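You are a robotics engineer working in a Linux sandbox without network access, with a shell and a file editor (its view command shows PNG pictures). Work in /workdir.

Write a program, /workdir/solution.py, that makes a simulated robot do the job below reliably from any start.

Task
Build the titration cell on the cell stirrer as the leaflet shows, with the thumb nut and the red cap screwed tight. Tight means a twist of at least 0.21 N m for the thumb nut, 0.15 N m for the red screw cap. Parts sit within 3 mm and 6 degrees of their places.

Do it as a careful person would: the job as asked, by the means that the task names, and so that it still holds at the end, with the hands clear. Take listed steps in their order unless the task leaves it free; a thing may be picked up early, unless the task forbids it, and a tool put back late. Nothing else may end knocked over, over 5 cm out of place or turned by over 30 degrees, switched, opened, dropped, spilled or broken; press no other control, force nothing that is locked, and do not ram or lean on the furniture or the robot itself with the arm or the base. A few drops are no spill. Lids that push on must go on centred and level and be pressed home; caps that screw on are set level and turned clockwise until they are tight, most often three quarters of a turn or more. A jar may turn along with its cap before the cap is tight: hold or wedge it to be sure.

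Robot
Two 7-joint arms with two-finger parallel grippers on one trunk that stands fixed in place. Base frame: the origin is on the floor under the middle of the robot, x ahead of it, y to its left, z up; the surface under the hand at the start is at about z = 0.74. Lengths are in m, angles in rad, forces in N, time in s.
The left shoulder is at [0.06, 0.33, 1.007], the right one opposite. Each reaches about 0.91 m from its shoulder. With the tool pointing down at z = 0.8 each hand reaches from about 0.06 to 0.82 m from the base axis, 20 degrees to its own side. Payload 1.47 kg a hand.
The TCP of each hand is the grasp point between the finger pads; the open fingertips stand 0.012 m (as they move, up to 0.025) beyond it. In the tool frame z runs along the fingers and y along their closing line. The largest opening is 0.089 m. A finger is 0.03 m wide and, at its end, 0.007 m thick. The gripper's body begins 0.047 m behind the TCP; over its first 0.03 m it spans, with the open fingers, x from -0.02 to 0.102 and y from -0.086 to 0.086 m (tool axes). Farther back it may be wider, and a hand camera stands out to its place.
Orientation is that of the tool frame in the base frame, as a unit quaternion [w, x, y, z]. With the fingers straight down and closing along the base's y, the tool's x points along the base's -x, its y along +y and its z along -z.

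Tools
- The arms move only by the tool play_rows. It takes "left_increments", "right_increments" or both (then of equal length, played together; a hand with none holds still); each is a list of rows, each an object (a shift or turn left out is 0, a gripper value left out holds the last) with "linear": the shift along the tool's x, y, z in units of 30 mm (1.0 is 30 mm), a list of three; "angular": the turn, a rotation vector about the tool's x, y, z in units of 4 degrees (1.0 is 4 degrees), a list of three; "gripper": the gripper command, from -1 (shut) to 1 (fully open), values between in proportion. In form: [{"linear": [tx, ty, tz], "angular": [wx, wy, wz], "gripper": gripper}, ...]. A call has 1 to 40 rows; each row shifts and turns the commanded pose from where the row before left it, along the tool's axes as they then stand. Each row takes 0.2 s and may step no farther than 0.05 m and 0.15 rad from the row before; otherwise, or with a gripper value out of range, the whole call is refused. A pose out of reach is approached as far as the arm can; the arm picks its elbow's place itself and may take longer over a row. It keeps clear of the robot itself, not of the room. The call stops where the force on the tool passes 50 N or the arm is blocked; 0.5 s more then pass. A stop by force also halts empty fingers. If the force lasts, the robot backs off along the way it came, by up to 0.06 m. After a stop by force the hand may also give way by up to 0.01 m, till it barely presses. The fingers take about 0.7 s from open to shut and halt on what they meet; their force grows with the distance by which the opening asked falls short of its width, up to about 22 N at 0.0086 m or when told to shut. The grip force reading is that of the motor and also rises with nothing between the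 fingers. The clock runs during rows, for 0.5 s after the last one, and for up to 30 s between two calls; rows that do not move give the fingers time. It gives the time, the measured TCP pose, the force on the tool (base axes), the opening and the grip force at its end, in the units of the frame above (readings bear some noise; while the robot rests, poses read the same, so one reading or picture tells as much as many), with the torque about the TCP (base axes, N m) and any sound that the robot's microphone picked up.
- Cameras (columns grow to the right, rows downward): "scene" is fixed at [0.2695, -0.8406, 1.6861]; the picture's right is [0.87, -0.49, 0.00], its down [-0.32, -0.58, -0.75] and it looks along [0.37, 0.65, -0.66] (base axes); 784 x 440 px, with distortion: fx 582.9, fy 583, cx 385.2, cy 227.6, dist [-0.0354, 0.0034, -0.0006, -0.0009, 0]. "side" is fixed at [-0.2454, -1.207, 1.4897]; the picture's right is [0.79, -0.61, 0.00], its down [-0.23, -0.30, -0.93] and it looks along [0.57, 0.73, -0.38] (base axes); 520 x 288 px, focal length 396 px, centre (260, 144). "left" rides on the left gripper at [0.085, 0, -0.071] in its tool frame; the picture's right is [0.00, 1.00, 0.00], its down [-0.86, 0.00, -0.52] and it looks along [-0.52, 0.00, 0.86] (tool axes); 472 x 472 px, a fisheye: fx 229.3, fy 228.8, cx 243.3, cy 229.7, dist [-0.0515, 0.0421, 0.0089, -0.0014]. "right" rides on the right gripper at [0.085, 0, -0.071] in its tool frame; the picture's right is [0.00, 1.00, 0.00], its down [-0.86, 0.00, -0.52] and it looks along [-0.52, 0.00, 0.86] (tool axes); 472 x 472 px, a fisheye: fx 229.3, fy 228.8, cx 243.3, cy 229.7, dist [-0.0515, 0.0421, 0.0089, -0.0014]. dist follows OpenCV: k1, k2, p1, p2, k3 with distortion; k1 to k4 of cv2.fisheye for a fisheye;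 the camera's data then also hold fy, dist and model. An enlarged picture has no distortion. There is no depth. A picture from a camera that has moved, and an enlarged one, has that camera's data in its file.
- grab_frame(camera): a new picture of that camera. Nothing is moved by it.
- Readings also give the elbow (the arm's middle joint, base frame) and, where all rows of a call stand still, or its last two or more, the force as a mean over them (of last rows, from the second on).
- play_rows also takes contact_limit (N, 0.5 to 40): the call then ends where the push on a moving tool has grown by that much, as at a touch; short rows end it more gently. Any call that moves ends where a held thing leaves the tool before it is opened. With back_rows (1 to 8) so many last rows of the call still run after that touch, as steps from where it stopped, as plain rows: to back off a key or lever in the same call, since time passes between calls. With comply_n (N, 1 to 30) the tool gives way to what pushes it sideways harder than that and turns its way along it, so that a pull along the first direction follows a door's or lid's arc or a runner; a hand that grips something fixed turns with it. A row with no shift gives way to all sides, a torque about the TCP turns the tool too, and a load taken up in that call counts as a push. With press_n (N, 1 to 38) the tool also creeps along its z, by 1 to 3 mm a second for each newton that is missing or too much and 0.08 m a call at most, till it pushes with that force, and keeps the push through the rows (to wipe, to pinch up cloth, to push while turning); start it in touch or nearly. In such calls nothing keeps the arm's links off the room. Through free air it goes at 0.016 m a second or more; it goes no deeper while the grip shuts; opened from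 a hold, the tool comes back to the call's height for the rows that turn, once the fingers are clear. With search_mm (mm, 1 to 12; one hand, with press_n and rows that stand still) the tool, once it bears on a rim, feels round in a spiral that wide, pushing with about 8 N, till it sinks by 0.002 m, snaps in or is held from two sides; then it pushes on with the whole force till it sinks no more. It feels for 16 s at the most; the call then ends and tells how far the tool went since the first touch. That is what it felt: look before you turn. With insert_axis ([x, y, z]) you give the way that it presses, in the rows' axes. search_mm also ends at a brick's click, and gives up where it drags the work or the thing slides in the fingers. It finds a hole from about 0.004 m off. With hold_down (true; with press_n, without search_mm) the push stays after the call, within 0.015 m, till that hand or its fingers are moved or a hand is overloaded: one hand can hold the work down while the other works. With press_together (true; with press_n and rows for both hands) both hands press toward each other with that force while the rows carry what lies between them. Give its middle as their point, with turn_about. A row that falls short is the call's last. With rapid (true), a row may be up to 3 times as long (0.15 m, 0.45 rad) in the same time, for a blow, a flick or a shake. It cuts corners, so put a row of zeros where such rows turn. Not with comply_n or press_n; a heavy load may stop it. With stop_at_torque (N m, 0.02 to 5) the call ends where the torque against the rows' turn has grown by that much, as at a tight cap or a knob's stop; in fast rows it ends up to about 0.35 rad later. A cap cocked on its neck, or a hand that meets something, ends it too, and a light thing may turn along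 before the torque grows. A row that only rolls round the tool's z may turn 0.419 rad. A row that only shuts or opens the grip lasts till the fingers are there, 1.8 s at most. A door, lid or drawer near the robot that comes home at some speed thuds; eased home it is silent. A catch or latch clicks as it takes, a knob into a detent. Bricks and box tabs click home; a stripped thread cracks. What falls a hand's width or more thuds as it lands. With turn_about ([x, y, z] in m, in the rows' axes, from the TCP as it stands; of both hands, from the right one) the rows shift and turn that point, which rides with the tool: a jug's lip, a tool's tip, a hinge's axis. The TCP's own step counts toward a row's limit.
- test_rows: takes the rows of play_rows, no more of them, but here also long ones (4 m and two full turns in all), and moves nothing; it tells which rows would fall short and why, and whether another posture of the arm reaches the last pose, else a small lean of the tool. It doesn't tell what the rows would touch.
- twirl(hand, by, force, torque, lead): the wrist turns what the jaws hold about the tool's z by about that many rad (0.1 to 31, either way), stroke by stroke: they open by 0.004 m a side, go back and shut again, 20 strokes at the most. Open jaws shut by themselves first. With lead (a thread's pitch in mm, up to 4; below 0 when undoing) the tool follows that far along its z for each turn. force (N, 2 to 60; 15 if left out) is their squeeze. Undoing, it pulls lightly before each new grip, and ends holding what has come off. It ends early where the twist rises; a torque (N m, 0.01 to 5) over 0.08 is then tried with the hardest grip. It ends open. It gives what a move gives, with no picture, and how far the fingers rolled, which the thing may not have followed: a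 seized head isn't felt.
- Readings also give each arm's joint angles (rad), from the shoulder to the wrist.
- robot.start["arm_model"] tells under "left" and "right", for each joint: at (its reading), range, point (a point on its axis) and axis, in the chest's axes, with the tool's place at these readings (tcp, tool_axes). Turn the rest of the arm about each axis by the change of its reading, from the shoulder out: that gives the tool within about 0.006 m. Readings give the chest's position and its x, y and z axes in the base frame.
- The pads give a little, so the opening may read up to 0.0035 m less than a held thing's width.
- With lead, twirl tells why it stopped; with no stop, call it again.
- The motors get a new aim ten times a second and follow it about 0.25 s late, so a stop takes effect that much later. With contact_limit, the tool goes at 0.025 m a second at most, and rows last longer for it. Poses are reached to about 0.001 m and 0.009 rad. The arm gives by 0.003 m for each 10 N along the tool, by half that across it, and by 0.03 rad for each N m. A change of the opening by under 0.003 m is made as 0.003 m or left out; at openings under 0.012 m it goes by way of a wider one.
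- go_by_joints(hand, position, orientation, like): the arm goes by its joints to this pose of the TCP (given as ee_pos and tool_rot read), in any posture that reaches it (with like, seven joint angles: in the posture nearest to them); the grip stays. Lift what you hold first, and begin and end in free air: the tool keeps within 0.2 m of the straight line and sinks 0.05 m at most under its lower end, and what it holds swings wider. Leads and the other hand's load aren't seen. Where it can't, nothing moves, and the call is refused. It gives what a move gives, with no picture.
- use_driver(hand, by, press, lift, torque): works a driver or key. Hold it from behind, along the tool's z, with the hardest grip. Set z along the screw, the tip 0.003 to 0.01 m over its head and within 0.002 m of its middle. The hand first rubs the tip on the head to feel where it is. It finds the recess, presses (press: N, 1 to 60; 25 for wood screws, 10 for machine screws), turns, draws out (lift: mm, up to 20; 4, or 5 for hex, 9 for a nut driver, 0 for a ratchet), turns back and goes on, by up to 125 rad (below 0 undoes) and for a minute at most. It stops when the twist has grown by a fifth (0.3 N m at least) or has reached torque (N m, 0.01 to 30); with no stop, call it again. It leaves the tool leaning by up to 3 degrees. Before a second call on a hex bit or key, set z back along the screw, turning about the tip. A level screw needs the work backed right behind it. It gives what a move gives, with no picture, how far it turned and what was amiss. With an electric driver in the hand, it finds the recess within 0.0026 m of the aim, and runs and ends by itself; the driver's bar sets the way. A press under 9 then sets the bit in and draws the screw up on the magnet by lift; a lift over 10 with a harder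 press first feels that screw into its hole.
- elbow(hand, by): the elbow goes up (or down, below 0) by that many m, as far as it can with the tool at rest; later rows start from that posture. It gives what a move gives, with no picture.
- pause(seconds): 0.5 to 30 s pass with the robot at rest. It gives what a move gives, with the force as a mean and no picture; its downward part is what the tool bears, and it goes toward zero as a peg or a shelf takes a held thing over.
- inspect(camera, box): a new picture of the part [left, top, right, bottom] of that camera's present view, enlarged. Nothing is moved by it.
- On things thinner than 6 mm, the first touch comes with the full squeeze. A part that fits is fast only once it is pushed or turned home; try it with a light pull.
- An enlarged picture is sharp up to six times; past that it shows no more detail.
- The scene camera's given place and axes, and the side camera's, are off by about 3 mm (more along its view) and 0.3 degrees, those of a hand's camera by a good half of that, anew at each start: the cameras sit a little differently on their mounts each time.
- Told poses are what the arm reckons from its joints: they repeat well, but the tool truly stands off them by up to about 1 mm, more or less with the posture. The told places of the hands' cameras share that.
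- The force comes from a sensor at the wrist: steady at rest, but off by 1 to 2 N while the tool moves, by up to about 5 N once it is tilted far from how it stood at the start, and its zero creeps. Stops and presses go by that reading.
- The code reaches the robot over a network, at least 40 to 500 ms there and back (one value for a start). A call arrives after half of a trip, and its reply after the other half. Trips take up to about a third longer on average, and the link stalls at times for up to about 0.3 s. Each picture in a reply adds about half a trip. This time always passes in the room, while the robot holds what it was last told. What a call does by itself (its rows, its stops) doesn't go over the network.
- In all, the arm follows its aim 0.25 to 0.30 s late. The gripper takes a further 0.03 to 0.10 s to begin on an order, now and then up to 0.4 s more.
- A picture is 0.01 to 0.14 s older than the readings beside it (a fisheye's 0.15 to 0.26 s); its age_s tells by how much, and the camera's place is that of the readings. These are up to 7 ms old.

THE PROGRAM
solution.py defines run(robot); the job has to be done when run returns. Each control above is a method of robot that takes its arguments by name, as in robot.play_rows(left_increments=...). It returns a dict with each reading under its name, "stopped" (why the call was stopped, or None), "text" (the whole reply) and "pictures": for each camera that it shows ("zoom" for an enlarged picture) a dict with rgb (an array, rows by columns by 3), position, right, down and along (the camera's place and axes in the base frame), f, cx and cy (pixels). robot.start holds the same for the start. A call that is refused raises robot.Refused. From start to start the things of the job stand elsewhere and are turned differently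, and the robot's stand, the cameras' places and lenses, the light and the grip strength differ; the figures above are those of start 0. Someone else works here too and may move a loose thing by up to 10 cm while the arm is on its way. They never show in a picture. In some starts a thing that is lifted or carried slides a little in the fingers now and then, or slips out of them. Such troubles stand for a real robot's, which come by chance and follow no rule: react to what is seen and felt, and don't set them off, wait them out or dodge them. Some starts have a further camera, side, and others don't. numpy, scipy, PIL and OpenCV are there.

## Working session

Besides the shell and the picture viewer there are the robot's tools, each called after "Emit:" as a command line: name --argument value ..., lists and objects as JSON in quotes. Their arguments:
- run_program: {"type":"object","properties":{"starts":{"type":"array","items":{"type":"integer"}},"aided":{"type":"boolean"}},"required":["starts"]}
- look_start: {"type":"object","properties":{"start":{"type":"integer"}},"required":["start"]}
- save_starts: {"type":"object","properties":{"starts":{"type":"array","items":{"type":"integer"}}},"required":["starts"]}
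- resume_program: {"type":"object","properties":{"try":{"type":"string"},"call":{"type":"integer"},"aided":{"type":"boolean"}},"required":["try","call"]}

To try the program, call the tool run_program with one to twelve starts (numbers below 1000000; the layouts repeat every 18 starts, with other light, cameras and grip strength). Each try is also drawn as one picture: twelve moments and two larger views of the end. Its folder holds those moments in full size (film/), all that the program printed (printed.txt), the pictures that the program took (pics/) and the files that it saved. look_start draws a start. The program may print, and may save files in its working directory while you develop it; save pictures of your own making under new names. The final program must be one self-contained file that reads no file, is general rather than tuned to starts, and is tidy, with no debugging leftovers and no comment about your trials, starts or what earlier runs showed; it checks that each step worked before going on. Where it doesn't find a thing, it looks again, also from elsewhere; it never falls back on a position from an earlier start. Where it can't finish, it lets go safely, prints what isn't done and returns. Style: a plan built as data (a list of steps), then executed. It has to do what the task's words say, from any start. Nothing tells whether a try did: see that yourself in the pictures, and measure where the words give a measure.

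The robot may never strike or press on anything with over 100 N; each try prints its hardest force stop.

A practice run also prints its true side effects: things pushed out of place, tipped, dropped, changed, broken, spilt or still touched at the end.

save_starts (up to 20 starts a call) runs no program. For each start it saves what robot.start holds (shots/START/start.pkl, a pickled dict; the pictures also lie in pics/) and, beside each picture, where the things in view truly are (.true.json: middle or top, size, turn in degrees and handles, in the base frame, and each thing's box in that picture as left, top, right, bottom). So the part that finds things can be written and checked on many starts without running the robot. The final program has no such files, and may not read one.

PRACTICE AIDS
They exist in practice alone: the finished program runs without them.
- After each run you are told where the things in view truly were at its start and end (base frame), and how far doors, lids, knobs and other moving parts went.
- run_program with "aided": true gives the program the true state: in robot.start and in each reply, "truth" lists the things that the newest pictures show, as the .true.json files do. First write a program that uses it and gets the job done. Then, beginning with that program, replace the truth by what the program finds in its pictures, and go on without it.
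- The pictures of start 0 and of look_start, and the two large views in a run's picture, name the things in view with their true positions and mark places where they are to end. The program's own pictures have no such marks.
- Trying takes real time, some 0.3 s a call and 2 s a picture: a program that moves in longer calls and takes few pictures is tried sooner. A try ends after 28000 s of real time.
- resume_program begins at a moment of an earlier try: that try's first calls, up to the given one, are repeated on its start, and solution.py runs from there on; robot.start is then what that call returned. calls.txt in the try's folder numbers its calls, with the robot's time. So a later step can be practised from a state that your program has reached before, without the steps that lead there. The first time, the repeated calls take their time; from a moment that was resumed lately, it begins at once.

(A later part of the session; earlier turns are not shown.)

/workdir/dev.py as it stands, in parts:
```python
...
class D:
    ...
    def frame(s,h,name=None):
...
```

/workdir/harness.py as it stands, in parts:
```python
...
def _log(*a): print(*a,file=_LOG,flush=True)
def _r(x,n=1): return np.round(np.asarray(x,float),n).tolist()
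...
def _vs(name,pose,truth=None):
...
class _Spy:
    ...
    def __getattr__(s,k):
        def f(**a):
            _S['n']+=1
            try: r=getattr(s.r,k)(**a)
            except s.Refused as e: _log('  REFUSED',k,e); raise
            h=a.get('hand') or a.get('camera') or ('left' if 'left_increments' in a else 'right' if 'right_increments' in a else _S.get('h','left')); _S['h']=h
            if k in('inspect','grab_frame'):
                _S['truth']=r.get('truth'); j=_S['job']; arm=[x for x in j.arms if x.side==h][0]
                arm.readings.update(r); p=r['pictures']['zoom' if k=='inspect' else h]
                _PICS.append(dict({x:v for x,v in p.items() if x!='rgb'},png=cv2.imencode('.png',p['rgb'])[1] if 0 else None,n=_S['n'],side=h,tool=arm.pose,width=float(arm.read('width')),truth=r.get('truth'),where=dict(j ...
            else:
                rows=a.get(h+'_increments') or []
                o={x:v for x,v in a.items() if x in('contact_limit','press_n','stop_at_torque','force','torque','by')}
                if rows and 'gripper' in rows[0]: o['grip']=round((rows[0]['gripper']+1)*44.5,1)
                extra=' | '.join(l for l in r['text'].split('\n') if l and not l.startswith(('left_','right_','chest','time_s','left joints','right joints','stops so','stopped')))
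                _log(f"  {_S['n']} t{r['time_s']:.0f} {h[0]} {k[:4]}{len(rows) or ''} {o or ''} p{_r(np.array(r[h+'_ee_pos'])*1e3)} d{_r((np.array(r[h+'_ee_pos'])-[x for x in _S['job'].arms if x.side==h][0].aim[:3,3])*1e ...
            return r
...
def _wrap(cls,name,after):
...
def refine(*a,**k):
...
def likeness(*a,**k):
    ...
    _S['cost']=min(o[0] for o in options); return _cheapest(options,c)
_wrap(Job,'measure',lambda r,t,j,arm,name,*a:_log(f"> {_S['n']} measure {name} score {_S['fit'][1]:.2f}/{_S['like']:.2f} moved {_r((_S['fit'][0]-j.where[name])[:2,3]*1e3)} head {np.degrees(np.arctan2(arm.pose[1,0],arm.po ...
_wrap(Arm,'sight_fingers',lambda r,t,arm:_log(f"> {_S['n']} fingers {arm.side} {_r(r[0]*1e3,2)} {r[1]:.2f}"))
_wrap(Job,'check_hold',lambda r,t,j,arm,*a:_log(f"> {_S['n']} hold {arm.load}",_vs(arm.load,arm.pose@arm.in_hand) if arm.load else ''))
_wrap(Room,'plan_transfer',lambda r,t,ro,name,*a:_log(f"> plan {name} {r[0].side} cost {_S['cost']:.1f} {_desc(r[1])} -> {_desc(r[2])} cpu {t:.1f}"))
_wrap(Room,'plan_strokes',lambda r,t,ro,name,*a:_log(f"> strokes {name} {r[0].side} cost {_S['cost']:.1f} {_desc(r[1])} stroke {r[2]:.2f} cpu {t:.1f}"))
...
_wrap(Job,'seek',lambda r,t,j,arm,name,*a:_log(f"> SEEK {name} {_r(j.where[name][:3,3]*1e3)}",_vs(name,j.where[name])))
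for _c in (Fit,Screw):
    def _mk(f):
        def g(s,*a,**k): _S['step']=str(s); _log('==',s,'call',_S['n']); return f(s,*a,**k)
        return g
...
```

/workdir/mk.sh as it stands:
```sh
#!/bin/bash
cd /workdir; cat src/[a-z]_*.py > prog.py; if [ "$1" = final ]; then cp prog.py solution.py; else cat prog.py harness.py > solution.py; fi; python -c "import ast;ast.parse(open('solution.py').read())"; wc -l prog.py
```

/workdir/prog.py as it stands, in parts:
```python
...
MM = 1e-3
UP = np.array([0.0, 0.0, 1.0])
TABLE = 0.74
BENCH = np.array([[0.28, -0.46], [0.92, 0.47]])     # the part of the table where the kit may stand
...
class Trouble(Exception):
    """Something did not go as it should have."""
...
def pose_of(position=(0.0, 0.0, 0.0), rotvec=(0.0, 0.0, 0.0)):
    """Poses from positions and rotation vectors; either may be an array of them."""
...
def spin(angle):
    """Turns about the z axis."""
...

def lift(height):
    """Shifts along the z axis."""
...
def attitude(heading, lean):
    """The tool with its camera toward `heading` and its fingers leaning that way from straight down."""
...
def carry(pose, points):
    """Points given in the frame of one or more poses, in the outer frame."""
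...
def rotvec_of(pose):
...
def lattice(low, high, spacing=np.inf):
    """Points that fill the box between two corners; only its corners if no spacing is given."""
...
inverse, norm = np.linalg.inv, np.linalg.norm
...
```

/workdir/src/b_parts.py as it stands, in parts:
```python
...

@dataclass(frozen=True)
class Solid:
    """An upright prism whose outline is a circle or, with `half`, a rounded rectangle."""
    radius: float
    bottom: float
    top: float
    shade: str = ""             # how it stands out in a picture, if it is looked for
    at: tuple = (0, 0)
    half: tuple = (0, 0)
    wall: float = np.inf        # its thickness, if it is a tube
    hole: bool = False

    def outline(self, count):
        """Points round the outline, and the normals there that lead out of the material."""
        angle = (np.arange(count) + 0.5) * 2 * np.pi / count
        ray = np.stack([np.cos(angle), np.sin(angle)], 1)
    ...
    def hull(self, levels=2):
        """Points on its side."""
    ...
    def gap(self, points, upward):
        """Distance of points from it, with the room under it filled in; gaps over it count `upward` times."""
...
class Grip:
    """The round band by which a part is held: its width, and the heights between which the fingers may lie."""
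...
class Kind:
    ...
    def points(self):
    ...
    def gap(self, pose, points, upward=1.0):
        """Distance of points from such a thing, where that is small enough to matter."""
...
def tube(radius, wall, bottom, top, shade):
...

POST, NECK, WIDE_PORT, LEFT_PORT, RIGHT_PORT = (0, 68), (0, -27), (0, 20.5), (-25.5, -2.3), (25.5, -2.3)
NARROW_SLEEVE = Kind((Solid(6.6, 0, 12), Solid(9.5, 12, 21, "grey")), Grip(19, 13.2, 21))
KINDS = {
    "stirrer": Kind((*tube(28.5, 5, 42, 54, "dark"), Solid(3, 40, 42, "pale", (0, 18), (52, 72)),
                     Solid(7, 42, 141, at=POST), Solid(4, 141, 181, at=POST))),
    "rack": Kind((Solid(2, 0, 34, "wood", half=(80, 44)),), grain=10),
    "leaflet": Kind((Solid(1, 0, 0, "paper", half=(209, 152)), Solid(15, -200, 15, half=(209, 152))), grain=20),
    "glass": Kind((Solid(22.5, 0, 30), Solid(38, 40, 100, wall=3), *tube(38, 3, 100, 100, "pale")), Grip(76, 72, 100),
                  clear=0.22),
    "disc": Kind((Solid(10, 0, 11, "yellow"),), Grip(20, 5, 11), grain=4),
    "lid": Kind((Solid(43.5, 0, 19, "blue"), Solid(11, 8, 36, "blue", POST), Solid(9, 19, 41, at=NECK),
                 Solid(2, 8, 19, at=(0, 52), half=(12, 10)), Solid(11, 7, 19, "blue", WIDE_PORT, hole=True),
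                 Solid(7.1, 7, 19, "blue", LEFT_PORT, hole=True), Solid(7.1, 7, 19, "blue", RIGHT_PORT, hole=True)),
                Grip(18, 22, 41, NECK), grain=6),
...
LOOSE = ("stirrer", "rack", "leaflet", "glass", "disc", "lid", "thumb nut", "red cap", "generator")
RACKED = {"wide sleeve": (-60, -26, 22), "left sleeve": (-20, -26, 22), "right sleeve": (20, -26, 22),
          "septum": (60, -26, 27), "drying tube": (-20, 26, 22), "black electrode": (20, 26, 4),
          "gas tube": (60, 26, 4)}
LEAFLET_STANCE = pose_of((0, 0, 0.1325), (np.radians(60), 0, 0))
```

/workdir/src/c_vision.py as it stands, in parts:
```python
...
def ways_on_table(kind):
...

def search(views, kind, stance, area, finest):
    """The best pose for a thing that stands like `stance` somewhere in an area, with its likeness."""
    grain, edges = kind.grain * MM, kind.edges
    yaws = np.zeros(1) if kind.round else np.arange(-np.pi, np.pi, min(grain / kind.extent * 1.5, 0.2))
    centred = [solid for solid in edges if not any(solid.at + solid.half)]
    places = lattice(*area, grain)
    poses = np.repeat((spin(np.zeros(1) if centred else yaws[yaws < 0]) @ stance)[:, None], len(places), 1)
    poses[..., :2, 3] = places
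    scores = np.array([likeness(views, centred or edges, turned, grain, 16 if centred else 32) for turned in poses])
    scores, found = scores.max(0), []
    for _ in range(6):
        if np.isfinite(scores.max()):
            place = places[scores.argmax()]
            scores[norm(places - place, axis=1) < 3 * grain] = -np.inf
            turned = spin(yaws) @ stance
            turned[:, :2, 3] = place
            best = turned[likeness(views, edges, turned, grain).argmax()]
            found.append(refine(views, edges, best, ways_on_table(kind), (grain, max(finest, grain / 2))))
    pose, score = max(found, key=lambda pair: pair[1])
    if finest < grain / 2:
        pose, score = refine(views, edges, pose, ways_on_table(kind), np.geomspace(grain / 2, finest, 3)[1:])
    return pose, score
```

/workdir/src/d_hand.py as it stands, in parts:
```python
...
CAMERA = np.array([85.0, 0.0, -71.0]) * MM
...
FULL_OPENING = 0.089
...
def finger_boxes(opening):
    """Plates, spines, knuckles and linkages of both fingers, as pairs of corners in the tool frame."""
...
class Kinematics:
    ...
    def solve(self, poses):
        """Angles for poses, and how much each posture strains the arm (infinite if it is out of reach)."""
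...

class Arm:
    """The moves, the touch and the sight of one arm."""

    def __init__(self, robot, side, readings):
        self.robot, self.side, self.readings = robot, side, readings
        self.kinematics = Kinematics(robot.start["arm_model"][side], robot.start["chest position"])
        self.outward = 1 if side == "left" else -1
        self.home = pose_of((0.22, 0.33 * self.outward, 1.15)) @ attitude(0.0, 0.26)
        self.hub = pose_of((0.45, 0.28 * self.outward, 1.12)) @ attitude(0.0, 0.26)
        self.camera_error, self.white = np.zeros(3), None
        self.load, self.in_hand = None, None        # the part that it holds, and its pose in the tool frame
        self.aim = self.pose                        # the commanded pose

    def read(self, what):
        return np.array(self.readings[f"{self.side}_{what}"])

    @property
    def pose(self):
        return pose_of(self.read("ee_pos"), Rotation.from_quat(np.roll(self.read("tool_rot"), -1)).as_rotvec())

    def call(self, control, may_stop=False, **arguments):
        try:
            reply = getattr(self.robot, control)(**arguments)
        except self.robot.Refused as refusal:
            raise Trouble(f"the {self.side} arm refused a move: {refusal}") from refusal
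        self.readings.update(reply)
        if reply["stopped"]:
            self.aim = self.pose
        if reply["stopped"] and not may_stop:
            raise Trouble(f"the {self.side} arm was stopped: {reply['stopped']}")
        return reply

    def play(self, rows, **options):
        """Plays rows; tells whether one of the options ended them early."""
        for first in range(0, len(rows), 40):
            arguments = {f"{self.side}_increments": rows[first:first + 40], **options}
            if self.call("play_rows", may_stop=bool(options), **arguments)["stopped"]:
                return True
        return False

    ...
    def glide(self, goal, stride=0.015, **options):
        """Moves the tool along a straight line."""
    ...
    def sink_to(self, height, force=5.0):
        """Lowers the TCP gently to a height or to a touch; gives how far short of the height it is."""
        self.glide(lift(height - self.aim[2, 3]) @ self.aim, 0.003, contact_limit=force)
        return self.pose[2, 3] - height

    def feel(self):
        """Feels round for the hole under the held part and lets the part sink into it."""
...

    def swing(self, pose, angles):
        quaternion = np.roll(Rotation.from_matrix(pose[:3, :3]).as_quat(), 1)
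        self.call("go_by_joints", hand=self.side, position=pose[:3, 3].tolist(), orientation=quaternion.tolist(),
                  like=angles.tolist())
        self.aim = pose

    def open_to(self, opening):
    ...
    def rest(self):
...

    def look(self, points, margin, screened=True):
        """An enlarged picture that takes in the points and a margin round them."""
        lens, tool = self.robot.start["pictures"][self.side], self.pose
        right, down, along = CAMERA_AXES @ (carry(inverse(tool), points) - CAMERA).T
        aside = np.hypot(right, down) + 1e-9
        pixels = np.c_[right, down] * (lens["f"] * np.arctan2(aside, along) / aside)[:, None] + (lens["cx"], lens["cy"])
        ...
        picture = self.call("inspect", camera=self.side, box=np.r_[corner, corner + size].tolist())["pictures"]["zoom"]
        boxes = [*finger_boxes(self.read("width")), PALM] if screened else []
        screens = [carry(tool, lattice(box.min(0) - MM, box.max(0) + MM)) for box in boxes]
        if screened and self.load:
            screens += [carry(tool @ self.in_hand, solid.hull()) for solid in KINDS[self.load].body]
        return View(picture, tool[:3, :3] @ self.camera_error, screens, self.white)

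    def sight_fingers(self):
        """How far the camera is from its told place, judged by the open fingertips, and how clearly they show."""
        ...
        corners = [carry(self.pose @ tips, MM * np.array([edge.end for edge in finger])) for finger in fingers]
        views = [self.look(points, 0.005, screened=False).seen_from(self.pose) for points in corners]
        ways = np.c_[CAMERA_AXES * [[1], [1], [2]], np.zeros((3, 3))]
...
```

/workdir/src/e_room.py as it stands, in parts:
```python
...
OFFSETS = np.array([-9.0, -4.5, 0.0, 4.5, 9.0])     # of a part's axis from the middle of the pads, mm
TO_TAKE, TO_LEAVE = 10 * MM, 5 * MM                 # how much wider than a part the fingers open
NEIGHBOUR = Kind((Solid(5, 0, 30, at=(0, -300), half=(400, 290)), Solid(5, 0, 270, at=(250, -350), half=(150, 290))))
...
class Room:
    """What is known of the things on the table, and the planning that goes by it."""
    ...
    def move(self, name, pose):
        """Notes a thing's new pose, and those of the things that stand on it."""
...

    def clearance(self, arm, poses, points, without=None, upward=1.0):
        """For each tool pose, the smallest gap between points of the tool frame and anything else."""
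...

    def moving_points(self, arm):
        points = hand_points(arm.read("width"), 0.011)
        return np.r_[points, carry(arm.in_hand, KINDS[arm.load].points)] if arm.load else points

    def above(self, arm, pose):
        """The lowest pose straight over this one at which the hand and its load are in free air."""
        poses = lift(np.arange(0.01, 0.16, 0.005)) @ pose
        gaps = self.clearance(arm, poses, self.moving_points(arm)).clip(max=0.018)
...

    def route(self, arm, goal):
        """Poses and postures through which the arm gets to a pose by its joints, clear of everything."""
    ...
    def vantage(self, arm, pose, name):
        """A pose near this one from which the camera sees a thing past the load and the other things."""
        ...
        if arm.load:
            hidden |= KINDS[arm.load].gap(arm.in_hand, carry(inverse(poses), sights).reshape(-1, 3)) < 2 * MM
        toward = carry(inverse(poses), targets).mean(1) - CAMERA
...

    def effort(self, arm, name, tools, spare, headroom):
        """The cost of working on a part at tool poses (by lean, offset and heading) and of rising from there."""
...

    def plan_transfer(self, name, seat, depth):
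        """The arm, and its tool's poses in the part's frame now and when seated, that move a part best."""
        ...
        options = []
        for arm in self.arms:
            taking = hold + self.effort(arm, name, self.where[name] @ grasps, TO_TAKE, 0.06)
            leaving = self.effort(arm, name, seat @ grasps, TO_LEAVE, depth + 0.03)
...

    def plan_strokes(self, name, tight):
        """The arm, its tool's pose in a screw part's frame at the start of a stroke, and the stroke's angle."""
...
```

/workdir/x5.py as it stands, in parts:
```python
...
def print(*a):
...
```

```bash
cd /workdir; cp -r src /tmp/src_v1; python - <<'E'
import re
def sub(f,a,b):
    s=open(f).read(); assert s.count(a)==1,(f,a,s.count(a)); open(f,'w').write(s.replace(a,b))
B='src/b_parts.py'
sub(B,'(0, 68), (0, -27), (0, 20.5), (-25.5, -2.3), (25.5, -2.3)','(0, 68), (0, -27), (0, 20.7), (-25.3, -2.1), (25.3, -2.1)')
sub(B,'''Kind((Solid(43.5, 0, 19, "blue"), Solid(11, 8, 36, "blue", POST), Solid(9, 19, 41, at=NECK),
                 Solid(2, 8, 19, at=(0, 52), half=(12, 10)), Solid(11, 7, 19, "blue", WIDE_PORT, hole=True),
                 Solid(7.1, 7, 19, "blue", LEFT_PORT, hole=True), Solid(7.1, 7, 19, "blue", RIGHT_PORT, hole=True)),''',
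'''Kind((Solid(42.5, 0, 19.5, "blue"), Solid(11, 10, 34.5, "blue", POST), Solid(9, 19, 41, at=NECK),
                 Solid(2, 10, 19, at=(0, 52), half=(12, 10)), Solid(11.2, 17.5, 19.5, "blue", WIDE_PORT, hole=True),
                 *(Solid(7.1, 17.5, 19.5, "blue", port, hole=True) for port in (LEFT_PORT, RIGHT_PORT))),''')
sub(B,'''Kind((Solid(22.5, 0, 30), Solid(38, 40, 100, wall=3), *tube(38, 3, 100, 100, "pale")), Grip(76, 72, 100),
                  clear=0.22),''','''Kind((Solid(22.5, 0, 30, wall=3), Solid(38, 40, 100, wall=3), *tube(38, 3, 100, 100, "pale")),
                  Grip(76, 72, 100), clear=0.22),''')
sub(B,'''Grip(20, 5, 11), grain=4),''','''Grip(20, 3, 11), grain=4),''')
D='src/d_hand.py'
sub(D,'''        self.load, self.in_hand = None, None        # the part that it holds, and its pose in the tool frame
''','''        self.load = None                            # the part that it holds
''')
sub(D,'''class Arm:
''','''@dataclass(frozen=True)
class Load:
    """A part in a hand, and where it was taken from."""
    name: str
    in_hand: np.ndarray     # its pose in the tool frame
    origin: np.ndarray
    support: str

    @property
    def kind(self):
        return KINDS[self.name]


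class Arm:
''')
sub(D,'''    def call(self, control,''','''    @property
    def holds(self):
        return self.load is not None and self.read("width") / MM > self.load.kind.grip.width - 5

    def call(self, control,''')
sub(D,'''        if reply["stopped"] and not may_stop:''','''        if self.load and not self.holds:
            raise Trouble(f"the {self.load.name} slipped out of the fingers")
        if reply["stopped"] and not may_stop:''')
sub(D,'''        """Plays rows; tells whether one of the options ended them early."""
        for first in range(0, len(rows), 40):
            arguments = {f"{self.side}_increments": rows[first:first + 40], **options}
            if self.call("play_rows", may_stop=bool(options), **arguments)["stopped"]:
                return True''','''        """Plays rows; tells whether one of the options ended them early."""
        may_stop = bool(options.keys() - {"turn_about"})
        for first in range(0, len(rows), 40):
            arguments = {f"{self.side}_increments": rows[first:first + 40], **options}
            if self.call("play_rows", may_stop, **arguments)["stopped"]:
                return True''')
sub(D,'''    def swing(self, pose, angles):
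''','''    def ease(self, idle):
        """Rises until the tool no longer presses; `idle` is what it bears in free air."""
        for _ in range(5):
            push = self.read("wrist_force")[2] - idle
            if push > 1.2:
                self.glide(lift(0.45 * MM * push) @ self.aim)
        self.aim = self.pose

    def turn(self, pivot, angle, **options):
        """Turns the tool clockwise about the vertical through a point of the tool frame."""
        count = int(abs(angle) / 0.135) + 1
        row = {"angular": (-self.aim[2, :3] * angle / count / np.radians(4)).tolist()}
        stopped = self.play([row] * count, turn_about=pivot.tolist(), **options)
        self.aim = self.pose
        return stopped

    def twist(self, pivot):
        """The torque that the tool feels about the vertical through a point of the tool frame."""
        return (self.read("wrist_torque") - np.cross(self.pose[:3, :3] @ pivot, self.read("wrist_force")))[2]

    def swing(self, pose, angles):
''')
sub(D,'''    def look(self, points, margin, screened=True):''','''    def screens(self):
        """Outlines of what the hand and its load hide from the camera."""
        boxes = [*finger_boxes(self.read("width")), PALM]
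        hulls = [lattice(box.min(0) - MM, box.max(0) + MM) for box in boxes]
        if self.load:
            hulls += [carry(self.load.in_hand, solid.hull()) for solid in self.load.kind.body]
        return [carry(self.pose, hull) for hull in hulls]

    def look(self, points, margin, screens=()):''')
sub(D,'''        boxes = [*finger_boxes(self.read("width")), PALM] if screened else []
        screens = [carry(tool, lattice(box.min(0) - MM, box.max(0) + MM)) for box in boxes]
        if screened and self.load:
            screens += [carry(tool @ self.in_hand, solid.hull()) for solid in KINDS[self.load].body]
''','')
sub(D,'self.look(points, 0.005, screened=False)','self.look(points, 0.005)')
R='src/e_room.py'
sub(R,'''    def clearance(self,''','''    def stack_under(self, name):
        """A thing and what it stands on, down to the one that stands on the table."""
        return [name] + (self.stack_under(self.on[name]) if name in self.on else [])

    def found(self, name, pose):
        """Notes a thing's new pose, and shifts along all that stands with it."""
        lowest = self.stack_under(name)[-1]
        self.move(lowest, pose @ inverse(self.where[name]) @ self.where[lowest])

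    def screens(self, name):
        """Outlines of what may stand between a camera and the upper edges of a thing."""
        level = carry(self.where[name], KINDS[name].rim)[:, 2].min()
        hulls = [carry(pose, solid.hull()) for other, pose in self.where.items() if other != name
                 for solid in KINDS[other].body if np.isinf(solid.wall)]
        return [np.maximum(hull, (-np.inf, -np.inf, level)) for hull in hulls if hull[:, 2].max() > level + 2 * MM]

    def clearance(self,''')
sub(R,'np.r_[points, carry(arm.in_hand, KINDS[arm.load].points)]','np.r_[points, carry(arm.load.in_hand, arm.load.kind.points)]')
sub(R,'KINDS[arm.load].gap(arm.in_hand, carry','arm.load.kind.gap(arm.load.in_hand, carry')
sub(R,'''        poses = lift(np.arange(0.01, 0.16, 0.005)) @ pose''','''        poses = lift(np.arange(0.01, 0.2, 0.005)) @ pose''')
sub(R,'''            taking = hold + self.effort(arm, name, self.where[name] @ grasps, TO_TAKE, 0.06)''','''            taking = hold + self.effort(arm, name, self.where[name] @ grasps, TO_TAKE, self.headroom(name))''')
sub(R,'''    def plan_transfer(self,''','''    def headroom(self, name):
        """How far over its grasp the hand waits for a last look at a part."""
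        kind, foot = KINDS[name], self.where[name][2, 3]
        return max(foot + kind.points[:, 2].max(), TALLEST) - foot - kind.grip.floor * MM

    def plan_transfer(self,''')
sub(R,'''TO_TAKE, TO_LEAVE = 10 * MM, 5 * MM ''','''TALLEST = TABLE + 0.11                              # no loose part reaches higher
TO_TAKE, TO_LEAVE = 10 * MM, 5 * MM ''')
E
cat > src/f_job.py <<'E'


# ---------------------------------------------------------------- skills

SURVEY_SPOTS = {"left": np.array([(0.70, 0.28), (0.46, 0.28), (0.62, 0.06)]),
                "right": np.array([(0.70, -0.20), (0.46, -0.26), (0.46, 0.0)])}
LIKELY, SURE = 0.45, 0.6        # likenesses of a thing that a search has found
CLOSE_SCALES = MM * np.array([4.0, 2.0, 1.0, 0.6])


class Job:
    """The skills of which the steps are made."""

    def __init__(self, robot):
        readings = dict(robot.start)
        self.arms = [Arm(robot, side, readings) for side in ("left", "right")]
        self.room = Room(self.arms)
        self.where = self.room.where

    def go(self, arm, goal):
        for pose, angles in self.room.route(arm, goal):
            arm.swing(pose, angles)

    def rise(self, arm):
        arm.glide(self.room.above(arm, arm.aim), 0.008)

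    def park(self, arm):
        if norm(arm.pose[:3, 3] - arm.home[:3, 3]) > 0.02:
            self.go(arm, arm.home)

    def make_way_for(self, arm):
        for other in self.arms:
            if other is not arm:
                self.park(other)

    # -------- finding things

    def overlook(self, arm, spot):
        """A wide picture from high over a spot of the table, or from as near to that as the arm gets."""
        shoulder = arm.kinematics.points[0, :2]
        heading = np.arctan2(*(spot - shoulder)[::-1])
        poses = np.array([pose_of((*(spot + (shoulder - spot) * part), 1.16)) @ attitude(heading + turn, 0.26)
                          @ pose_of(-CAMERA) for part in (0.0, 0.1, 0.2, 0.3) for turn in (0.0, 0.5 * arm.outward)])
        self.go(arm, poses[np.argmin(arm.kinematics.solve(poses)[1] + 0.3 * np.arange(len(poses)))])
        arm.rest()
        return arm.look(np.array([[*spot, TABLE]]), 0.22, arm.screens())

    def survey(self, shift):
        """Pictures of the whole bench; on the way each camera is set right by its own fingers."""
        views = []
        for arm in self.arms:
            arm.open_to(FULL_OPENING)
            clearest = 0.2
            for spot in SURVEY_SPOTS[arm.side] + shift:
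                views.append(self.overlook(arm, spot))
                arm.white = views[-1].white
                if clearest < SURE:
                    error, score = arm.sight_fingers()
                    if score > clearest:
                        arm.camera_error, clearest = error, score
            self.park(arm)
        return views

    def find_kit(self):
        for shift in ((0.0, 0.0), (0.04, -0.05), (-0.04, 0.03)):
            views = self.survey(shift)
            for name in set(LOOSE) - set(self.where):
                stance = lift(TABLE) @ (LEAFLET_STANCE if name == "leaflet" else np.eye(4))
                pose, score = search(views, KINDS[name], stance, BENCH)
                if score > LIKELY:
                    self.where[name] = pose
            if set(LOOSE) <= set(self.where):
                break
        else:
            raise Trouble(f"not to be seen: {', '.join(sorted(set(LOOSE) - set(self.where)))}")

        def filled(rack):
            return {name: pose_of(carry(rack, MM * np.array([slot]))[0]) for name, slot in RACKED.items()}

        self.where.update(max(map(filled, self.where["rack"] @ HALF_TURNS), key=lambda parts: sum(
            likeness(views, KINDS[name].edges, pose[None], 4 * MM)[0] for name, pose in parts.items())))
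        self.room.on.update(dict.fromkeys(RACKED, "rack"))

    def search_again(self, view, name, reach):
        """The best pose in a picture for a thing that has been moved, with its likeness."""
        old = self.where[name]
        area = np.clip(old[:2, 3] + [[-reach], [reach]], *BENCH)
        pose, score = search([view], KINDS[name], lift(old[2, 3]), area)
        if KINDS[name].round:
            pose[:3, :3] = old[:3, :3]
        elif name == "rack":
            pose = max(pose @ HALF_TURNS, key=lambda turned: turned[:3, 0] @ old[:3, 0])
        return pose, score

    def review(self, arm, spot):
        """Looks down on a spot and notes what has been moved round it; tells whether all was in its place."""
        view, unmoved = self.overlook(arm, spot), True
        for name, old in list(self.where.items()):
            kind = KINDS[name]
            if name in self.room.on or name == "leaflet" or norm(old[:2, 3] - spot) > 0.2:
                continue
            if likeness([view], kind.edges, old[None], max(4, kind.grain) * MM)[0] < 0.3:
                pose, score = self.search_again(view, name, 0.12)
                if score > SURE:
                    self.room.found(name, pose)
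                    unmoved = False
        return unmoved

    def seek(self, arm, name):
        """Looks for a thing that is no longer where it was: round that place, then all over the bench."""
        stack = self.room.stack_under(name)
        name = next((other for other in stack if not KINDS[other].round), stack[-1])
        finds = []
        for spot in (self.where[name][:2, 3], *SURVEY_SPOTS[arm.side]):
            finds.append(self.search_again(self.overlook(arm, spot), name, np.inf))
            if finds[-1][1] > SURE:
                break
        pose, score = max(finds, key=lambda find: find[1])
        if score < LIKELY:
            raise Trouble(f"the {name} is not to be seen")
        self.room.found(name, pose)

    def measure(self, arm, name):
        """Takes a close look at a thing where it should be; gives its pose, or None if it is not there."""
        kind = KINDS[name]
        arm.rest()
        view = arm.look(carry(self.where[name], kind.rim), 0.015, arm.screens() + self.room.screens(name))
        pose, _ = refine([view], kind.edges, self.where[name], ways_on_table(kind), CLOSE_SCALES)
        return pose if likeness([view], kind.edges, pose[None], 2 * MM)[0] > kind.clear else None

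    def confirm(self, arm, name):
        """Updates a thing's place from a close look; tells whether it was about where it was thought to be."""
        pose = self.measure(arm, name)
        if pose is None:
            self.seek(arm, name)
            return False
        shift = norm(pose[:3, 3] - self.where[name][:3, 3])
        self.room.found(name, pose)
        return shift < 8 * MM

    def sight(self, arm, name, near):
        """Finds a thing's exact place from a vantage near the pose that `near` gives."""
        for _ in range(3):
            self.go(arm, self.room.vantage(arm, near(), name))
            if self.confirm(arm, name):
                return
        raise Trouble(f"the {name} does not stay where it is seen")

    # -------- handling things

    def close_on(self, arm, name, grasp):
        """Lowers the open fingers round a part and grips it; gives the part's pose in the tool frame."""
        grip, goal = KINDS[name].grip, self.where[name] @ grasp
        arm.glide(lift(arm.aim[2, 3] - goal[2, 3]) @ goal)
        if arm.sink_to(goal[2, 3], 6.0) > 3 * MM:
            raise Trouble(f"a finger met something beside the {name}")
        arm.open_to(0.0)
        if not -4 < arm.read("width") / MM - grip.width < 1.5:
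            raise Trouble(f"the fingers did not close on the {name}")
        in_hand = inverse(arm.pose) @ self.where[name]
        in_hand[1, 3] -= carry(in_hand, MM * np.r_[grip.at, grip.top][None])[0, 1]
        return in_hand

    def take(self, name, destination, depth):
        """Picks a part up for the pose that `destination` gives; gives the arm, and its tool's pose in that frame."""
        reviewed = False
        for _ in range(5):
            arm, grasp, last = self.room.plan_transfer(name, destination(), depth)
            self.make_way_for(arm)
            if not reviewed:
                reviewed = True
                if not self.review(arm, self.where[name][:2, 3]):
                    continue
            arm.open_to(KINDS[name].grip.width * MM + TO_TAKE)
            self.go(arm, self.room.above(arm, lift(self.room.headroom(name)) @ self.where[name] @ grasp))
            if self.confirm(arm, name):
                in_hand = self.close_on(arm, name, grasp)
                del self.where[name]
                arm.load = Load(name, in_hand, arm.pose @ in_hand, self.room.on.pop(name, None))
                self.rise(arm)
                return arm, last
        raise Trouble(f"the {name} does not stay where it is seen")

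    def lower(self, arm, goal, depth):
        """Lowers the held part into a hole until it bears; gives how far the tool is then over its goal."""
        self.go(arm, self.room.above(arm, lift(depth) @ goal))
        idle = arm.read("wrist_force")[2]
        short = arm.sink_to(goal[2, 3] - 3 * MM) - 3 * MM
        if depth and short > 1.5 * MM:
            arm.feel()
            short = arm.sink_to(goal[2, 3] - 3 * MM) - 3 * MM
        arm.ease(idle)
        return short

    def let_go(self, arm, pose, support):
        """Leaves the held part at a pose: opens the fingers a little and draws them straight up."""
        load, arm.load = arm.load, None
        self.where[load.name] = pose
        if support:
            self.room.on[load.name] = support
        arm.open_to(load.kind.grip.width * MM + TO_LEAVE)
        self.rise(arm)

    def put_back(self, arm):
        load = arm.load
        depth = TABLE + RACK_TOP - load.origin[2, 3] if load.support == "rack" else 0.0
        self.lower(arm, load.origin @ inverse(load.in_hand), depth)
        self.let_go(arm, load.origin, load.support)

    def recover(self):
        """Leaves both hands empty and in free air."""
        for arm in self.arms:
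            arm.aim = arm.pose
            if arm.holds:
                self.rise(arm)
                self.put_back(arm)
            elif arm.load:
                self.let_go(arm, arm.load.origin, arm.load.support)
            elif arm.pose[2, 3] < 1.05:
                arm.open_to(arm.read("width") + TO_LEAVE * (arm.read("finger_force") > 3))
                self.rise(arm)
E
cat > src/g_steps.py <<'E'


# ---------------------------------------------------------------- the steps

@dataclass(frozen=True)
class Fit:
    """Takes a part and sets it into or onto its base."""
    part: str
    base: str
    seat: tuple             # where its foot comes to rest, in the base's frame
    depth: float            # how far it goes in
    key: tuple = (0, 0)     # the point of it that has to enter first

    def __str__(self):
        return f"fit the {self.part}"

    def fetch(self, job, height=0.0):
        """Takes the part and sights its base; gives the arm, and its tool's goal for a height over the seat."""
        def target():
            return job.where[self.base] @ pose_of(MM * np.array(self.seat) + height * UP)

        arm, last = job.take(self.part, target, self.depth * MM)
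        job.sight(arm, self.base, lambda: job.room.above(arm, lift(self.depth * MM) @ target() @ last))
        key, in_hand = MM * np.r_[self.key, 0][None], arm.load.in_hand
        goal = target() @ (last if arm.load.kind.round else inverse(in_hand))
        goal[:3, 3] += (carry(target(), key) - carry(goal @ in_hand, key))[0]
        return arm, goal

    def __call__(self, job):
        arm, goal = self.fetch(job)
        # a part that has slid in the fingers is home while the tool is still short of its goal
        if job.lower(arm, goal, self.depth * MM) > np.clip(self.depth - 3, 1.5, 6) * MM:
            raise Trouble(f"the {self.part} does not go in")
        seat = job.where[self.base] @ pose_of(MM * np.array(self.seat))
        job.let_go(arm, seat, self.base)
        for height in (0.0, 0.05):
            job.go(arm, job.room.vantage(arm, lift(height) @ arm.aim, self.part))
            pose = job.measure(arm, self.part)
            if pose is not None and norm(pose[:3, 3] - seat[:3, 3]) < 3.5 * MM:
                return
        raise Trouble(f"the {self.part} is not seen in its place")


@dataclass(frozen=True)
class Drop(Fit):
    """Takes a part as deep into its base as the fingers go, and lets go of it there."""
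    fall: float = 0

    def __call__(self, job):
        arm, goal = self.fetch(job, self.fall * MM)
        job.go(arm, job.room.above(arm, lift(self.depth * MM) @ goal))
        arm.sink_to(goal[2, 3], 4.0)
        job.let_go(arm, job.where[self.base] @ pose_of(MM * np.array(self.seat)), self.base)
        job.go(arm, job.room.vantage(arm, arm.aim, self.part))
        if job.measure(arm, self.part) is None:
            raise Trouble(f"the {self.part} is not seen in the {self.base}")


@dataclass(frozen=True)
class Centre:
    """Draws a part that lies off the middle of its vessel to the middle, with the tip of a rod pressed on it."""
    part: str
    rod: str
    tolerance: float

    def __str__(self):
        return f"centre the {self.part}"

    def offset(self, job, arm):
        """Where the part lies, from the middle of its vessel, as seen from straight above."""
        vessel = job.room.on[self.part]
        job.go(arm, job.room.vantage(arm, arm.aim, self.part))
        pose = job.measure(arm, self.part) if job.confirm(arm, vessel) else None
        if pose is None:
            raise Trouble(f"the {self.part} is not seen in the {vessel}")
        job.where[self.part] = pose
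        return (pose - job.where[vessel])[:3, 3] * (1, 1, 0)

    def __call__(self, job):
        def top():
            return job.where[self.part] @ lift(KINDS[self.part].points[:, 2].max())

        offset = self.offset(job, min(job.arms, key=lambda arm: norm(arm.pose[:3, 3] - top()[:3, 3])))
        if norm(offset) < self.tolerance * MM:
            return
        depth = job.where[job.room.on[self.part]][2, 3] + 0.1 - top()[2, 3]
        arm, last = job.take(self.rod, lambda: pose_of(-offset) @ top(), depth)
        for _ in range(6):
            goal = top() @ last
            goal[:3, 3] += (top() - goal @ arm.load.in_hand)[:3, 3] - 0.4 * offset
            job.lower(arm, goal, 0.0)
            arm.press_along(-1.1 * offset - MM * offset / norm(offset), 5.0)
            job.rise(arm)
            offset = self.offset(job, arm)
            if norm(offset) < self.tolerance * MM:
                return job.put_back(arm)
        raise Trouble(f"the {self.part} does not come to the middle")


@dataclass(frozen=True)
class Screw:
    """Turns a part that rests on its thread clockwise, stroke by stroke, until it is tight."""
    part: str
    pitch: float
    travel: float           # about how far it goes down
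    torque: float           # what counts as tight

    def __str__(self):
        return f"screw the {self.part} tight"

    def tighten(self, arm, pivot, idle, stroke):
        """Turns on in small steps while the twist grows; tells whether the part is then tight."""
        twists = [0.0] * 6
        for _ in range(int(stroke / 0.04)):
            arm.turn(pivot, 0.04)
            arm.rest()
            twists.append(arm.twist(pivot) - idle)
            if twists[-1] > self.torque + 0.08 or (len(twists) > 12 and twists[-1] < twists[-5] + 0.02):
                break
        return np.mean(twists[-2:]) > self.torque + 0.02

    def __call__(self, job):
        name, where, opening = self.part, job.where, KINDS[self.part].grip.width * MM + TO_TAKE
        lowest = where[name][2, 3] - self.travel * MM
        arm, grasp, stroke = job.room.plan_strokes(name, lift(-self.travel * MM) @ where[name])
        job.make_way_for(arm)
        arm.open_to(opening)
        job.sight(arm, name, lambda: job.room.above(arm, lift(0.03) @ where[name] @ grasp))
        job.go(arm, job.room.above(arm, lift(0.015) @ where[name] @ grasp))
        job.close_on(arm, name, grasp)
        pivot, turned = inverse(grasp)[:3, 3] + 8 * MM * grasp[2, :3], 0.0

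        def regrip(angle):
            """Takes a new hold at the start of the stroke; gives the twist that the empty hand reads there."""
            start = where[name] @ grasp
            arm.open_to(opening)
            arm.turn(pivot, -angle)
            arm.swing(start, arm.kinematics.solve(start)[1 - 1])
            idle = arm.twist(pivot)
            arm.open_to(0.0)
            if arm.read("width") / MM < KINDS[name].grip.width - 4:
                raise Trouble(f"the fingers did not close on the {name}")
            return idle

        while turned < 2 * np.pi * (self.travel / self.pitch + 2):
            before = arm.pose
            snug = arm.turn(pivot, stroke, comply_n=1.5, stop_at_torque=0.1)
            motion = arm.pose @ inverse(before)
            angle = -rotvec_of(motion)[2]
            turned += angle
            if angle > 0.45:
                axis = np.linalg.solve(np.eye(2) - spin(-angle)[:2, :2], (arm.pose - spin(-angle) @ before)[:2, 3])
                job.room.found(name, pose_of((*(axis - where[name][:2, 3]) * angle / 4, 0)) @ where[name])
            where[name] = lift(-min(angle * self.pitch * MM / (2 * np.pi), where[name][2, 3] - lowest)) @ where[name]
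            idle = regrip(angle)
            if snug or angle < stroke - 0.2:
                before = arm.pose
                if self.tighten(arm, pivot, idle, stroke):
                    arm.open_to(opening - TO_TAKE + TO_LEAVE)
                    return job.rise(arm)
                regrip(-rotvec_of(arm.pose @ inverse(before))[2])
        raise Trouble(f"the {name} does not get tight")


PLAN = [
    Fit("glass", "stirrer", (0, 0, 42), 12),
    Drop("disc", "glass", (0, 0, 4), 48, fall=49),
    Centre("disc", "gas tube", 1.6),
    Fit("lid", "glass", (0, 0, 93), 38, key=POST),
    Fit("thumb nut", "lid", (*POST, 43), 3),
    Screw("thumb nut", 1.25, 7.7, 0.21),
    Fit("septum", "lid", (*NECK, 34), 7),
    Fit("red cap", "lid", (*NECK, 38), 11),
    Screw("red cap", 3.0, 7.0, 0.15),
    Fit("right sleeve", "lid", (*RIGHT_PORT, 7), 12),
    Fit("left sleeve", "lid", (*LEFT_PORT, 7), 12),
    Fit("wide sleeve", "lid", (*WIDE_PORT, 7), 12),
    Fit("black electrode", "left sleeve", (0, 0, -43), 64),
    Fit("gas tube", "right sleeve", (0, 0, -43), 64),
    Fit("generator", "wide sleeve", (0, 0, -43), 64),
    Fit("drying tube", "generator", (0, 0, 78), 12),
]
TRIES = 4


def attempt(job, step):
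    """Does a step, starting it afresh after each trouble."""
    for remaining in reversed(range(TRIES)):
        try:
            return step(job)
        except Trouble:
            job.recover()
            if not remaining:
                raise


def run(robot):
    job, steps = Job(robot), list(PLAN)
    try:
        job.find_kit()
        while steps:
            attempt(job, steps[0])
            steps.pop(0)
    except Trouble as trouble:
        print(f"Stopped: {trouble}. Not done: {'; '.join(map(str, steps))}.")
    for arm in job.arms:
        job.park(arm)
E
python - <<'E'
def sub(f,a,b):
    s=open(f).read(); assert s.count(a)==1,(f,a,s.count(a)); open(f,'w').write(s.replace(a,b))
sub('src/g_steps.py','solve(start)[1 - 1]','solve(start)[0]')
sub('src/d_hand.py','''    def ease(self, idle):''','''    def press_along(self, shift, force):
        """Presses down on what the held part touches and moves sideways meanwhile."""
        count = int(norm(shift) / MM) + 1
        rows = [{}] * 5 + [{"linear": (shift @ self.aim[:3, :3] / count / 0.03).tolist()}] * count + [{}] * 2
        self.play(rows, press_n=force, insert_axis=(-self.aim[2, :3]).tolist())
        self.aim = self.pose

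    def ease(self, idle):''')
sub('src/c_vision.py','def search(views, kind, stance, area, finest):','def search(views, kind, stance, area):')
sub('src/c_vision.py','''(grain, max(finest, grain / 2))))
    pose, score = max(found, key=lambda pair: pair[1])
    if finest < grain / 2:
        pose, score = refine(views, edges, pose, ways_on_table(kind), np.geomspace(grain / 2, finest, 3)[1:])
    return pose, score''','''(grain, grain / 2)))
    return max(found, key=lambda pair: pair[1])''')
sub('src/b_parts.py','LEAFLET_STANCE =','RACK_TOP, HALF_TURNS = 34 * MM, spin(np.array([0, np.pi]))\nLEAFLET_STANCE =')
sub('src/d_hand.py','''        self.glide(lift(height - self.aim[2, 3]) @ self.aim, 0.003, contact_limit=force)
''','''        far = lift(height - self.aim[2, 3]) @ self.aim
        if self.aim[2, 3] - height < 0.03 or not self.glide(lift(0.018) @ far, 0.005, contact_limit=force):
            self.glide(far, 0.003, contact_limit=force)
''')
# harness
H='harness.py'
sub(H,'load=arm.load,in_hand=arm.in_hand,','load=arm.load and arm.load.name,in_hand=arm.load and arm.load.in_hand,on=dict(j.room.on),')
sub(H,'''_wrap(Job,'check_hold',lambda r,t,j,arm,*a:_log(f"> {_S['n']} hold {arm.load}",_vs(arm.load,arm.pose@arm.in_hand) if arm.load else ''))\n''','''_wrap(Job,'lower',lambda r,t,j,arm,*a:_log(f"> {_S['n']} lower short {r*1e3:.1f}"))
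_wrap(Job,'search_again',lambda r,t,j,v,name,*a:_log(f"> {_S['n']} search {name} {r[1]:.2f} moved {_r((r[0]-j.where[name])[:2,3]*1e3,0)} cpu {t:.1f}",_vs(name,r[0])))
_wrap(Job,'recover',lambda r,t,j:_log(f"> {_S['n']} RECOVERED"))
_wrap(Centre,'offset',lambda r,t,*a:_log(f"> {_S['n']} offset {_r(r[:2]*1e3)}"))
_wrap(Arm,'twist',lambda r,t,*a:_log(f"  twist {r:.3f}"))
''')
sub(H,'''_vs(name,_S['fit'][0])))''','''_vs(name,_S['fit'][0]),'| hold '+_vs(arm.load.name,arm.pose@arm.load.in_hand) if arm.load else ''))''')
sub(H,'''for _c in (Fit,Screw):
    def _mk(f):
        def g(s,*a,**k): _S['step']=str(s); _log('==',s,'call',_S['n']); return f(s,*a,**k)''','''for _c in (Fit,Drop,Centre,Screw):
    def _mk(f):
        def g(s,*a,**k):
            _S['step']=str(s); _log('==',s,'call',_S['n'])
            try: return f(s,*a,**k)
            except Trouble as e: _log('!! TROUBLE',_S['n'],e); print('T',_S['n'],str(e)[:60]); raise''')
sub(H,'''o={x:v for x,v in a.items() if x in('contact_limit','press_n','stop_at_torque','force','torque','by')}''','''o={x[:5]:v for x,v in a.items() if x in('contact_limit','press_n','stop_at_torque','force','torque','by','search_mm')}''')
E
./mk.sh; sed -n 1,60p tp.py | cut -c1-200
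```

```text
1178 prog.py
import sys,time,pickle
exec(open('prog.py').read())
from lay import layout
TN={'stirrer':'cell stirrer','rack':'electrode holder','glass':'glass cell body','disc':'stirring disc','lid':'cell lid','thumb nut':'thumb nut','red cap':'red screw cap','generator':'generator electr
LEAF={0:(.897,-.09),1:(.878,-.202),2:(.839,-.02),3:(.913,-.109),5:(.864,-.127),6:(.859,-.132),7:(.888,-.088),8:(.829,-.019),9:(.82,-.142),10:(.806,-.147),12:(.83,-.08),13:(.789,-.061)}
class Fake:
    class Refused(Exception): pass
    def __init__(s,n): s.start=pickle.load(open(f'shots/{n}/start.pkl','rb'))
def world(job,s):
    for t in layout(s):
        for n,tn in TN.items():
            if t['name']==tn:
                p=pose_of([*t['centre'][:2],TABLE])
                if not KINDS[n].round: p=p@spin(np.radians(t['yaw']))
                job.where[n]=p@pose_of((0,-0.018,0)) if n in('lid','stirrer') else p
        if t['name']=='rubber septum': rk=pose_of([*t['centre'][:2],TABLE])@spin(np.radians(t['yaw']))@pose_of((-.06,.026,0))
    job.where['rack']=rk
    for n,sl in RACKED.items(): job.where[n]=pose_of(carry(rk,MM*np.array([sl]))[0])
    far=max(carry(p,KINDS[n].points)[:,0].max() for n,p in job.where.items() if p[1,3]<0.1)
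    job.where['leaflet']=pose_of((*LEAF.get(s,(max(far+0.095,0.79),-0.1)),TABLE))@spin(-np.pi/2)@LEAFLET_STANCE
def setp(arm,pose,q=None):
    if q is None: q=arm.kinematics.solve(pose[None])[0][0]
    r=arm.readings; h=arm.side; r[h+'_ee_pos']=pose[:3,3]; r[h+'_tool_rot']=np.roll(Rotation.from_matrix(pose[:3,:3]).as_quat(),1); r[h+'_joint angles']=q; r[h+'_elbow']=arm.kinematics.forward(q[None]
N=[0]
def sw(a,p,q): N[0]+=1; setp(a,p,q)
Arm.swing=sw
Arm.rest=lambda a:None
Arm.open_to=lambda a,w:a.readings.__setitem__(a.side+'_width',min(w,0.089))
_ch=cheapest; C=[0]
def cheapest(o,c): C[0]=min(x[0] for x in o); return _ch(o,c)
def d(g): return f"{np.degrees(np.arcsin(g[2,0])):.0f}"
if __name__=='__main__':
  for s in map(int,sys.argv[1].split(',')) if len(sys.argv)>1 else range(18):
    job=Job(Fake(s)); out=[]; t0=time.time(); N[0]=0; room=job.room
    try:
        for arm in job.arms:
            for spot in SURVEY_SPOTS[arm.side]: job.overlook(arm,spot)
            job.park(arm)
        world(job,s)
        for st in PLAN:
            n=st.part; k=KINDS[n]
            if isinstance(st,Fit):
                arm,g,l=room.plan_transfer(n,st.let_go_at(job.where),st.depth*MM); out.append(f"{n[:3]} {arm.side[0]}{d(g)}:{C[0]:.1f}")
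                job.make_way_for(arm); arm.open_to(k.grip.width*MM+TO_TAKE); over=k.points[:,2].max()-k.grip.floor*MM
                job.go(arm,room.above(arm,lift(over)@job.where[n]@g)); setp(arm,job.where[n]@g); arm.open_to(k.grip.width*MM); arm.load,arm.in_hand=n,inverse(g); del job.where[n]
                setp(arm,room.above(arm,arm.pose)); goal=st.let_go_at(job.where)@l; hov=room.above(arm,lift(st.depth*MM)@goal)
                job.go(arm,room.vantage(arm,hov,st.base)); job.go(arm,hov); arm.load=None; job.where[n]=job.where[st.base]@pose_of(MM*np.array(st.seat))
                arm.open_to(k.grip.width*MM+TO_LEAVE); setp(arm,room.above(arm,goal)); job.go(arm,room.vantage(arm,arm.pose,n))
            else:
                arm,g,stroke=room.plan_strokes(n,lift(-st.travel*MM)@job.where[n]); out.append(f"S {arm.side[0]}{d(g)}/{stroke:.1f}:{C[0]:.1f}")
                job.make_way_for(arm); job.go(arm,room.above(arm,lift(.015)@job.where[n]@g)); job.where[n]=lift(-st.travel*MM)@job.where[n]
        for arm in job.arms: job.park(arm)
    except Trouble as e: out.append('TROUBLE '+str(e))
    print(s,'|'.join(out),N[0],f'{time.time()-t0:.0f}s',flush=True)
```

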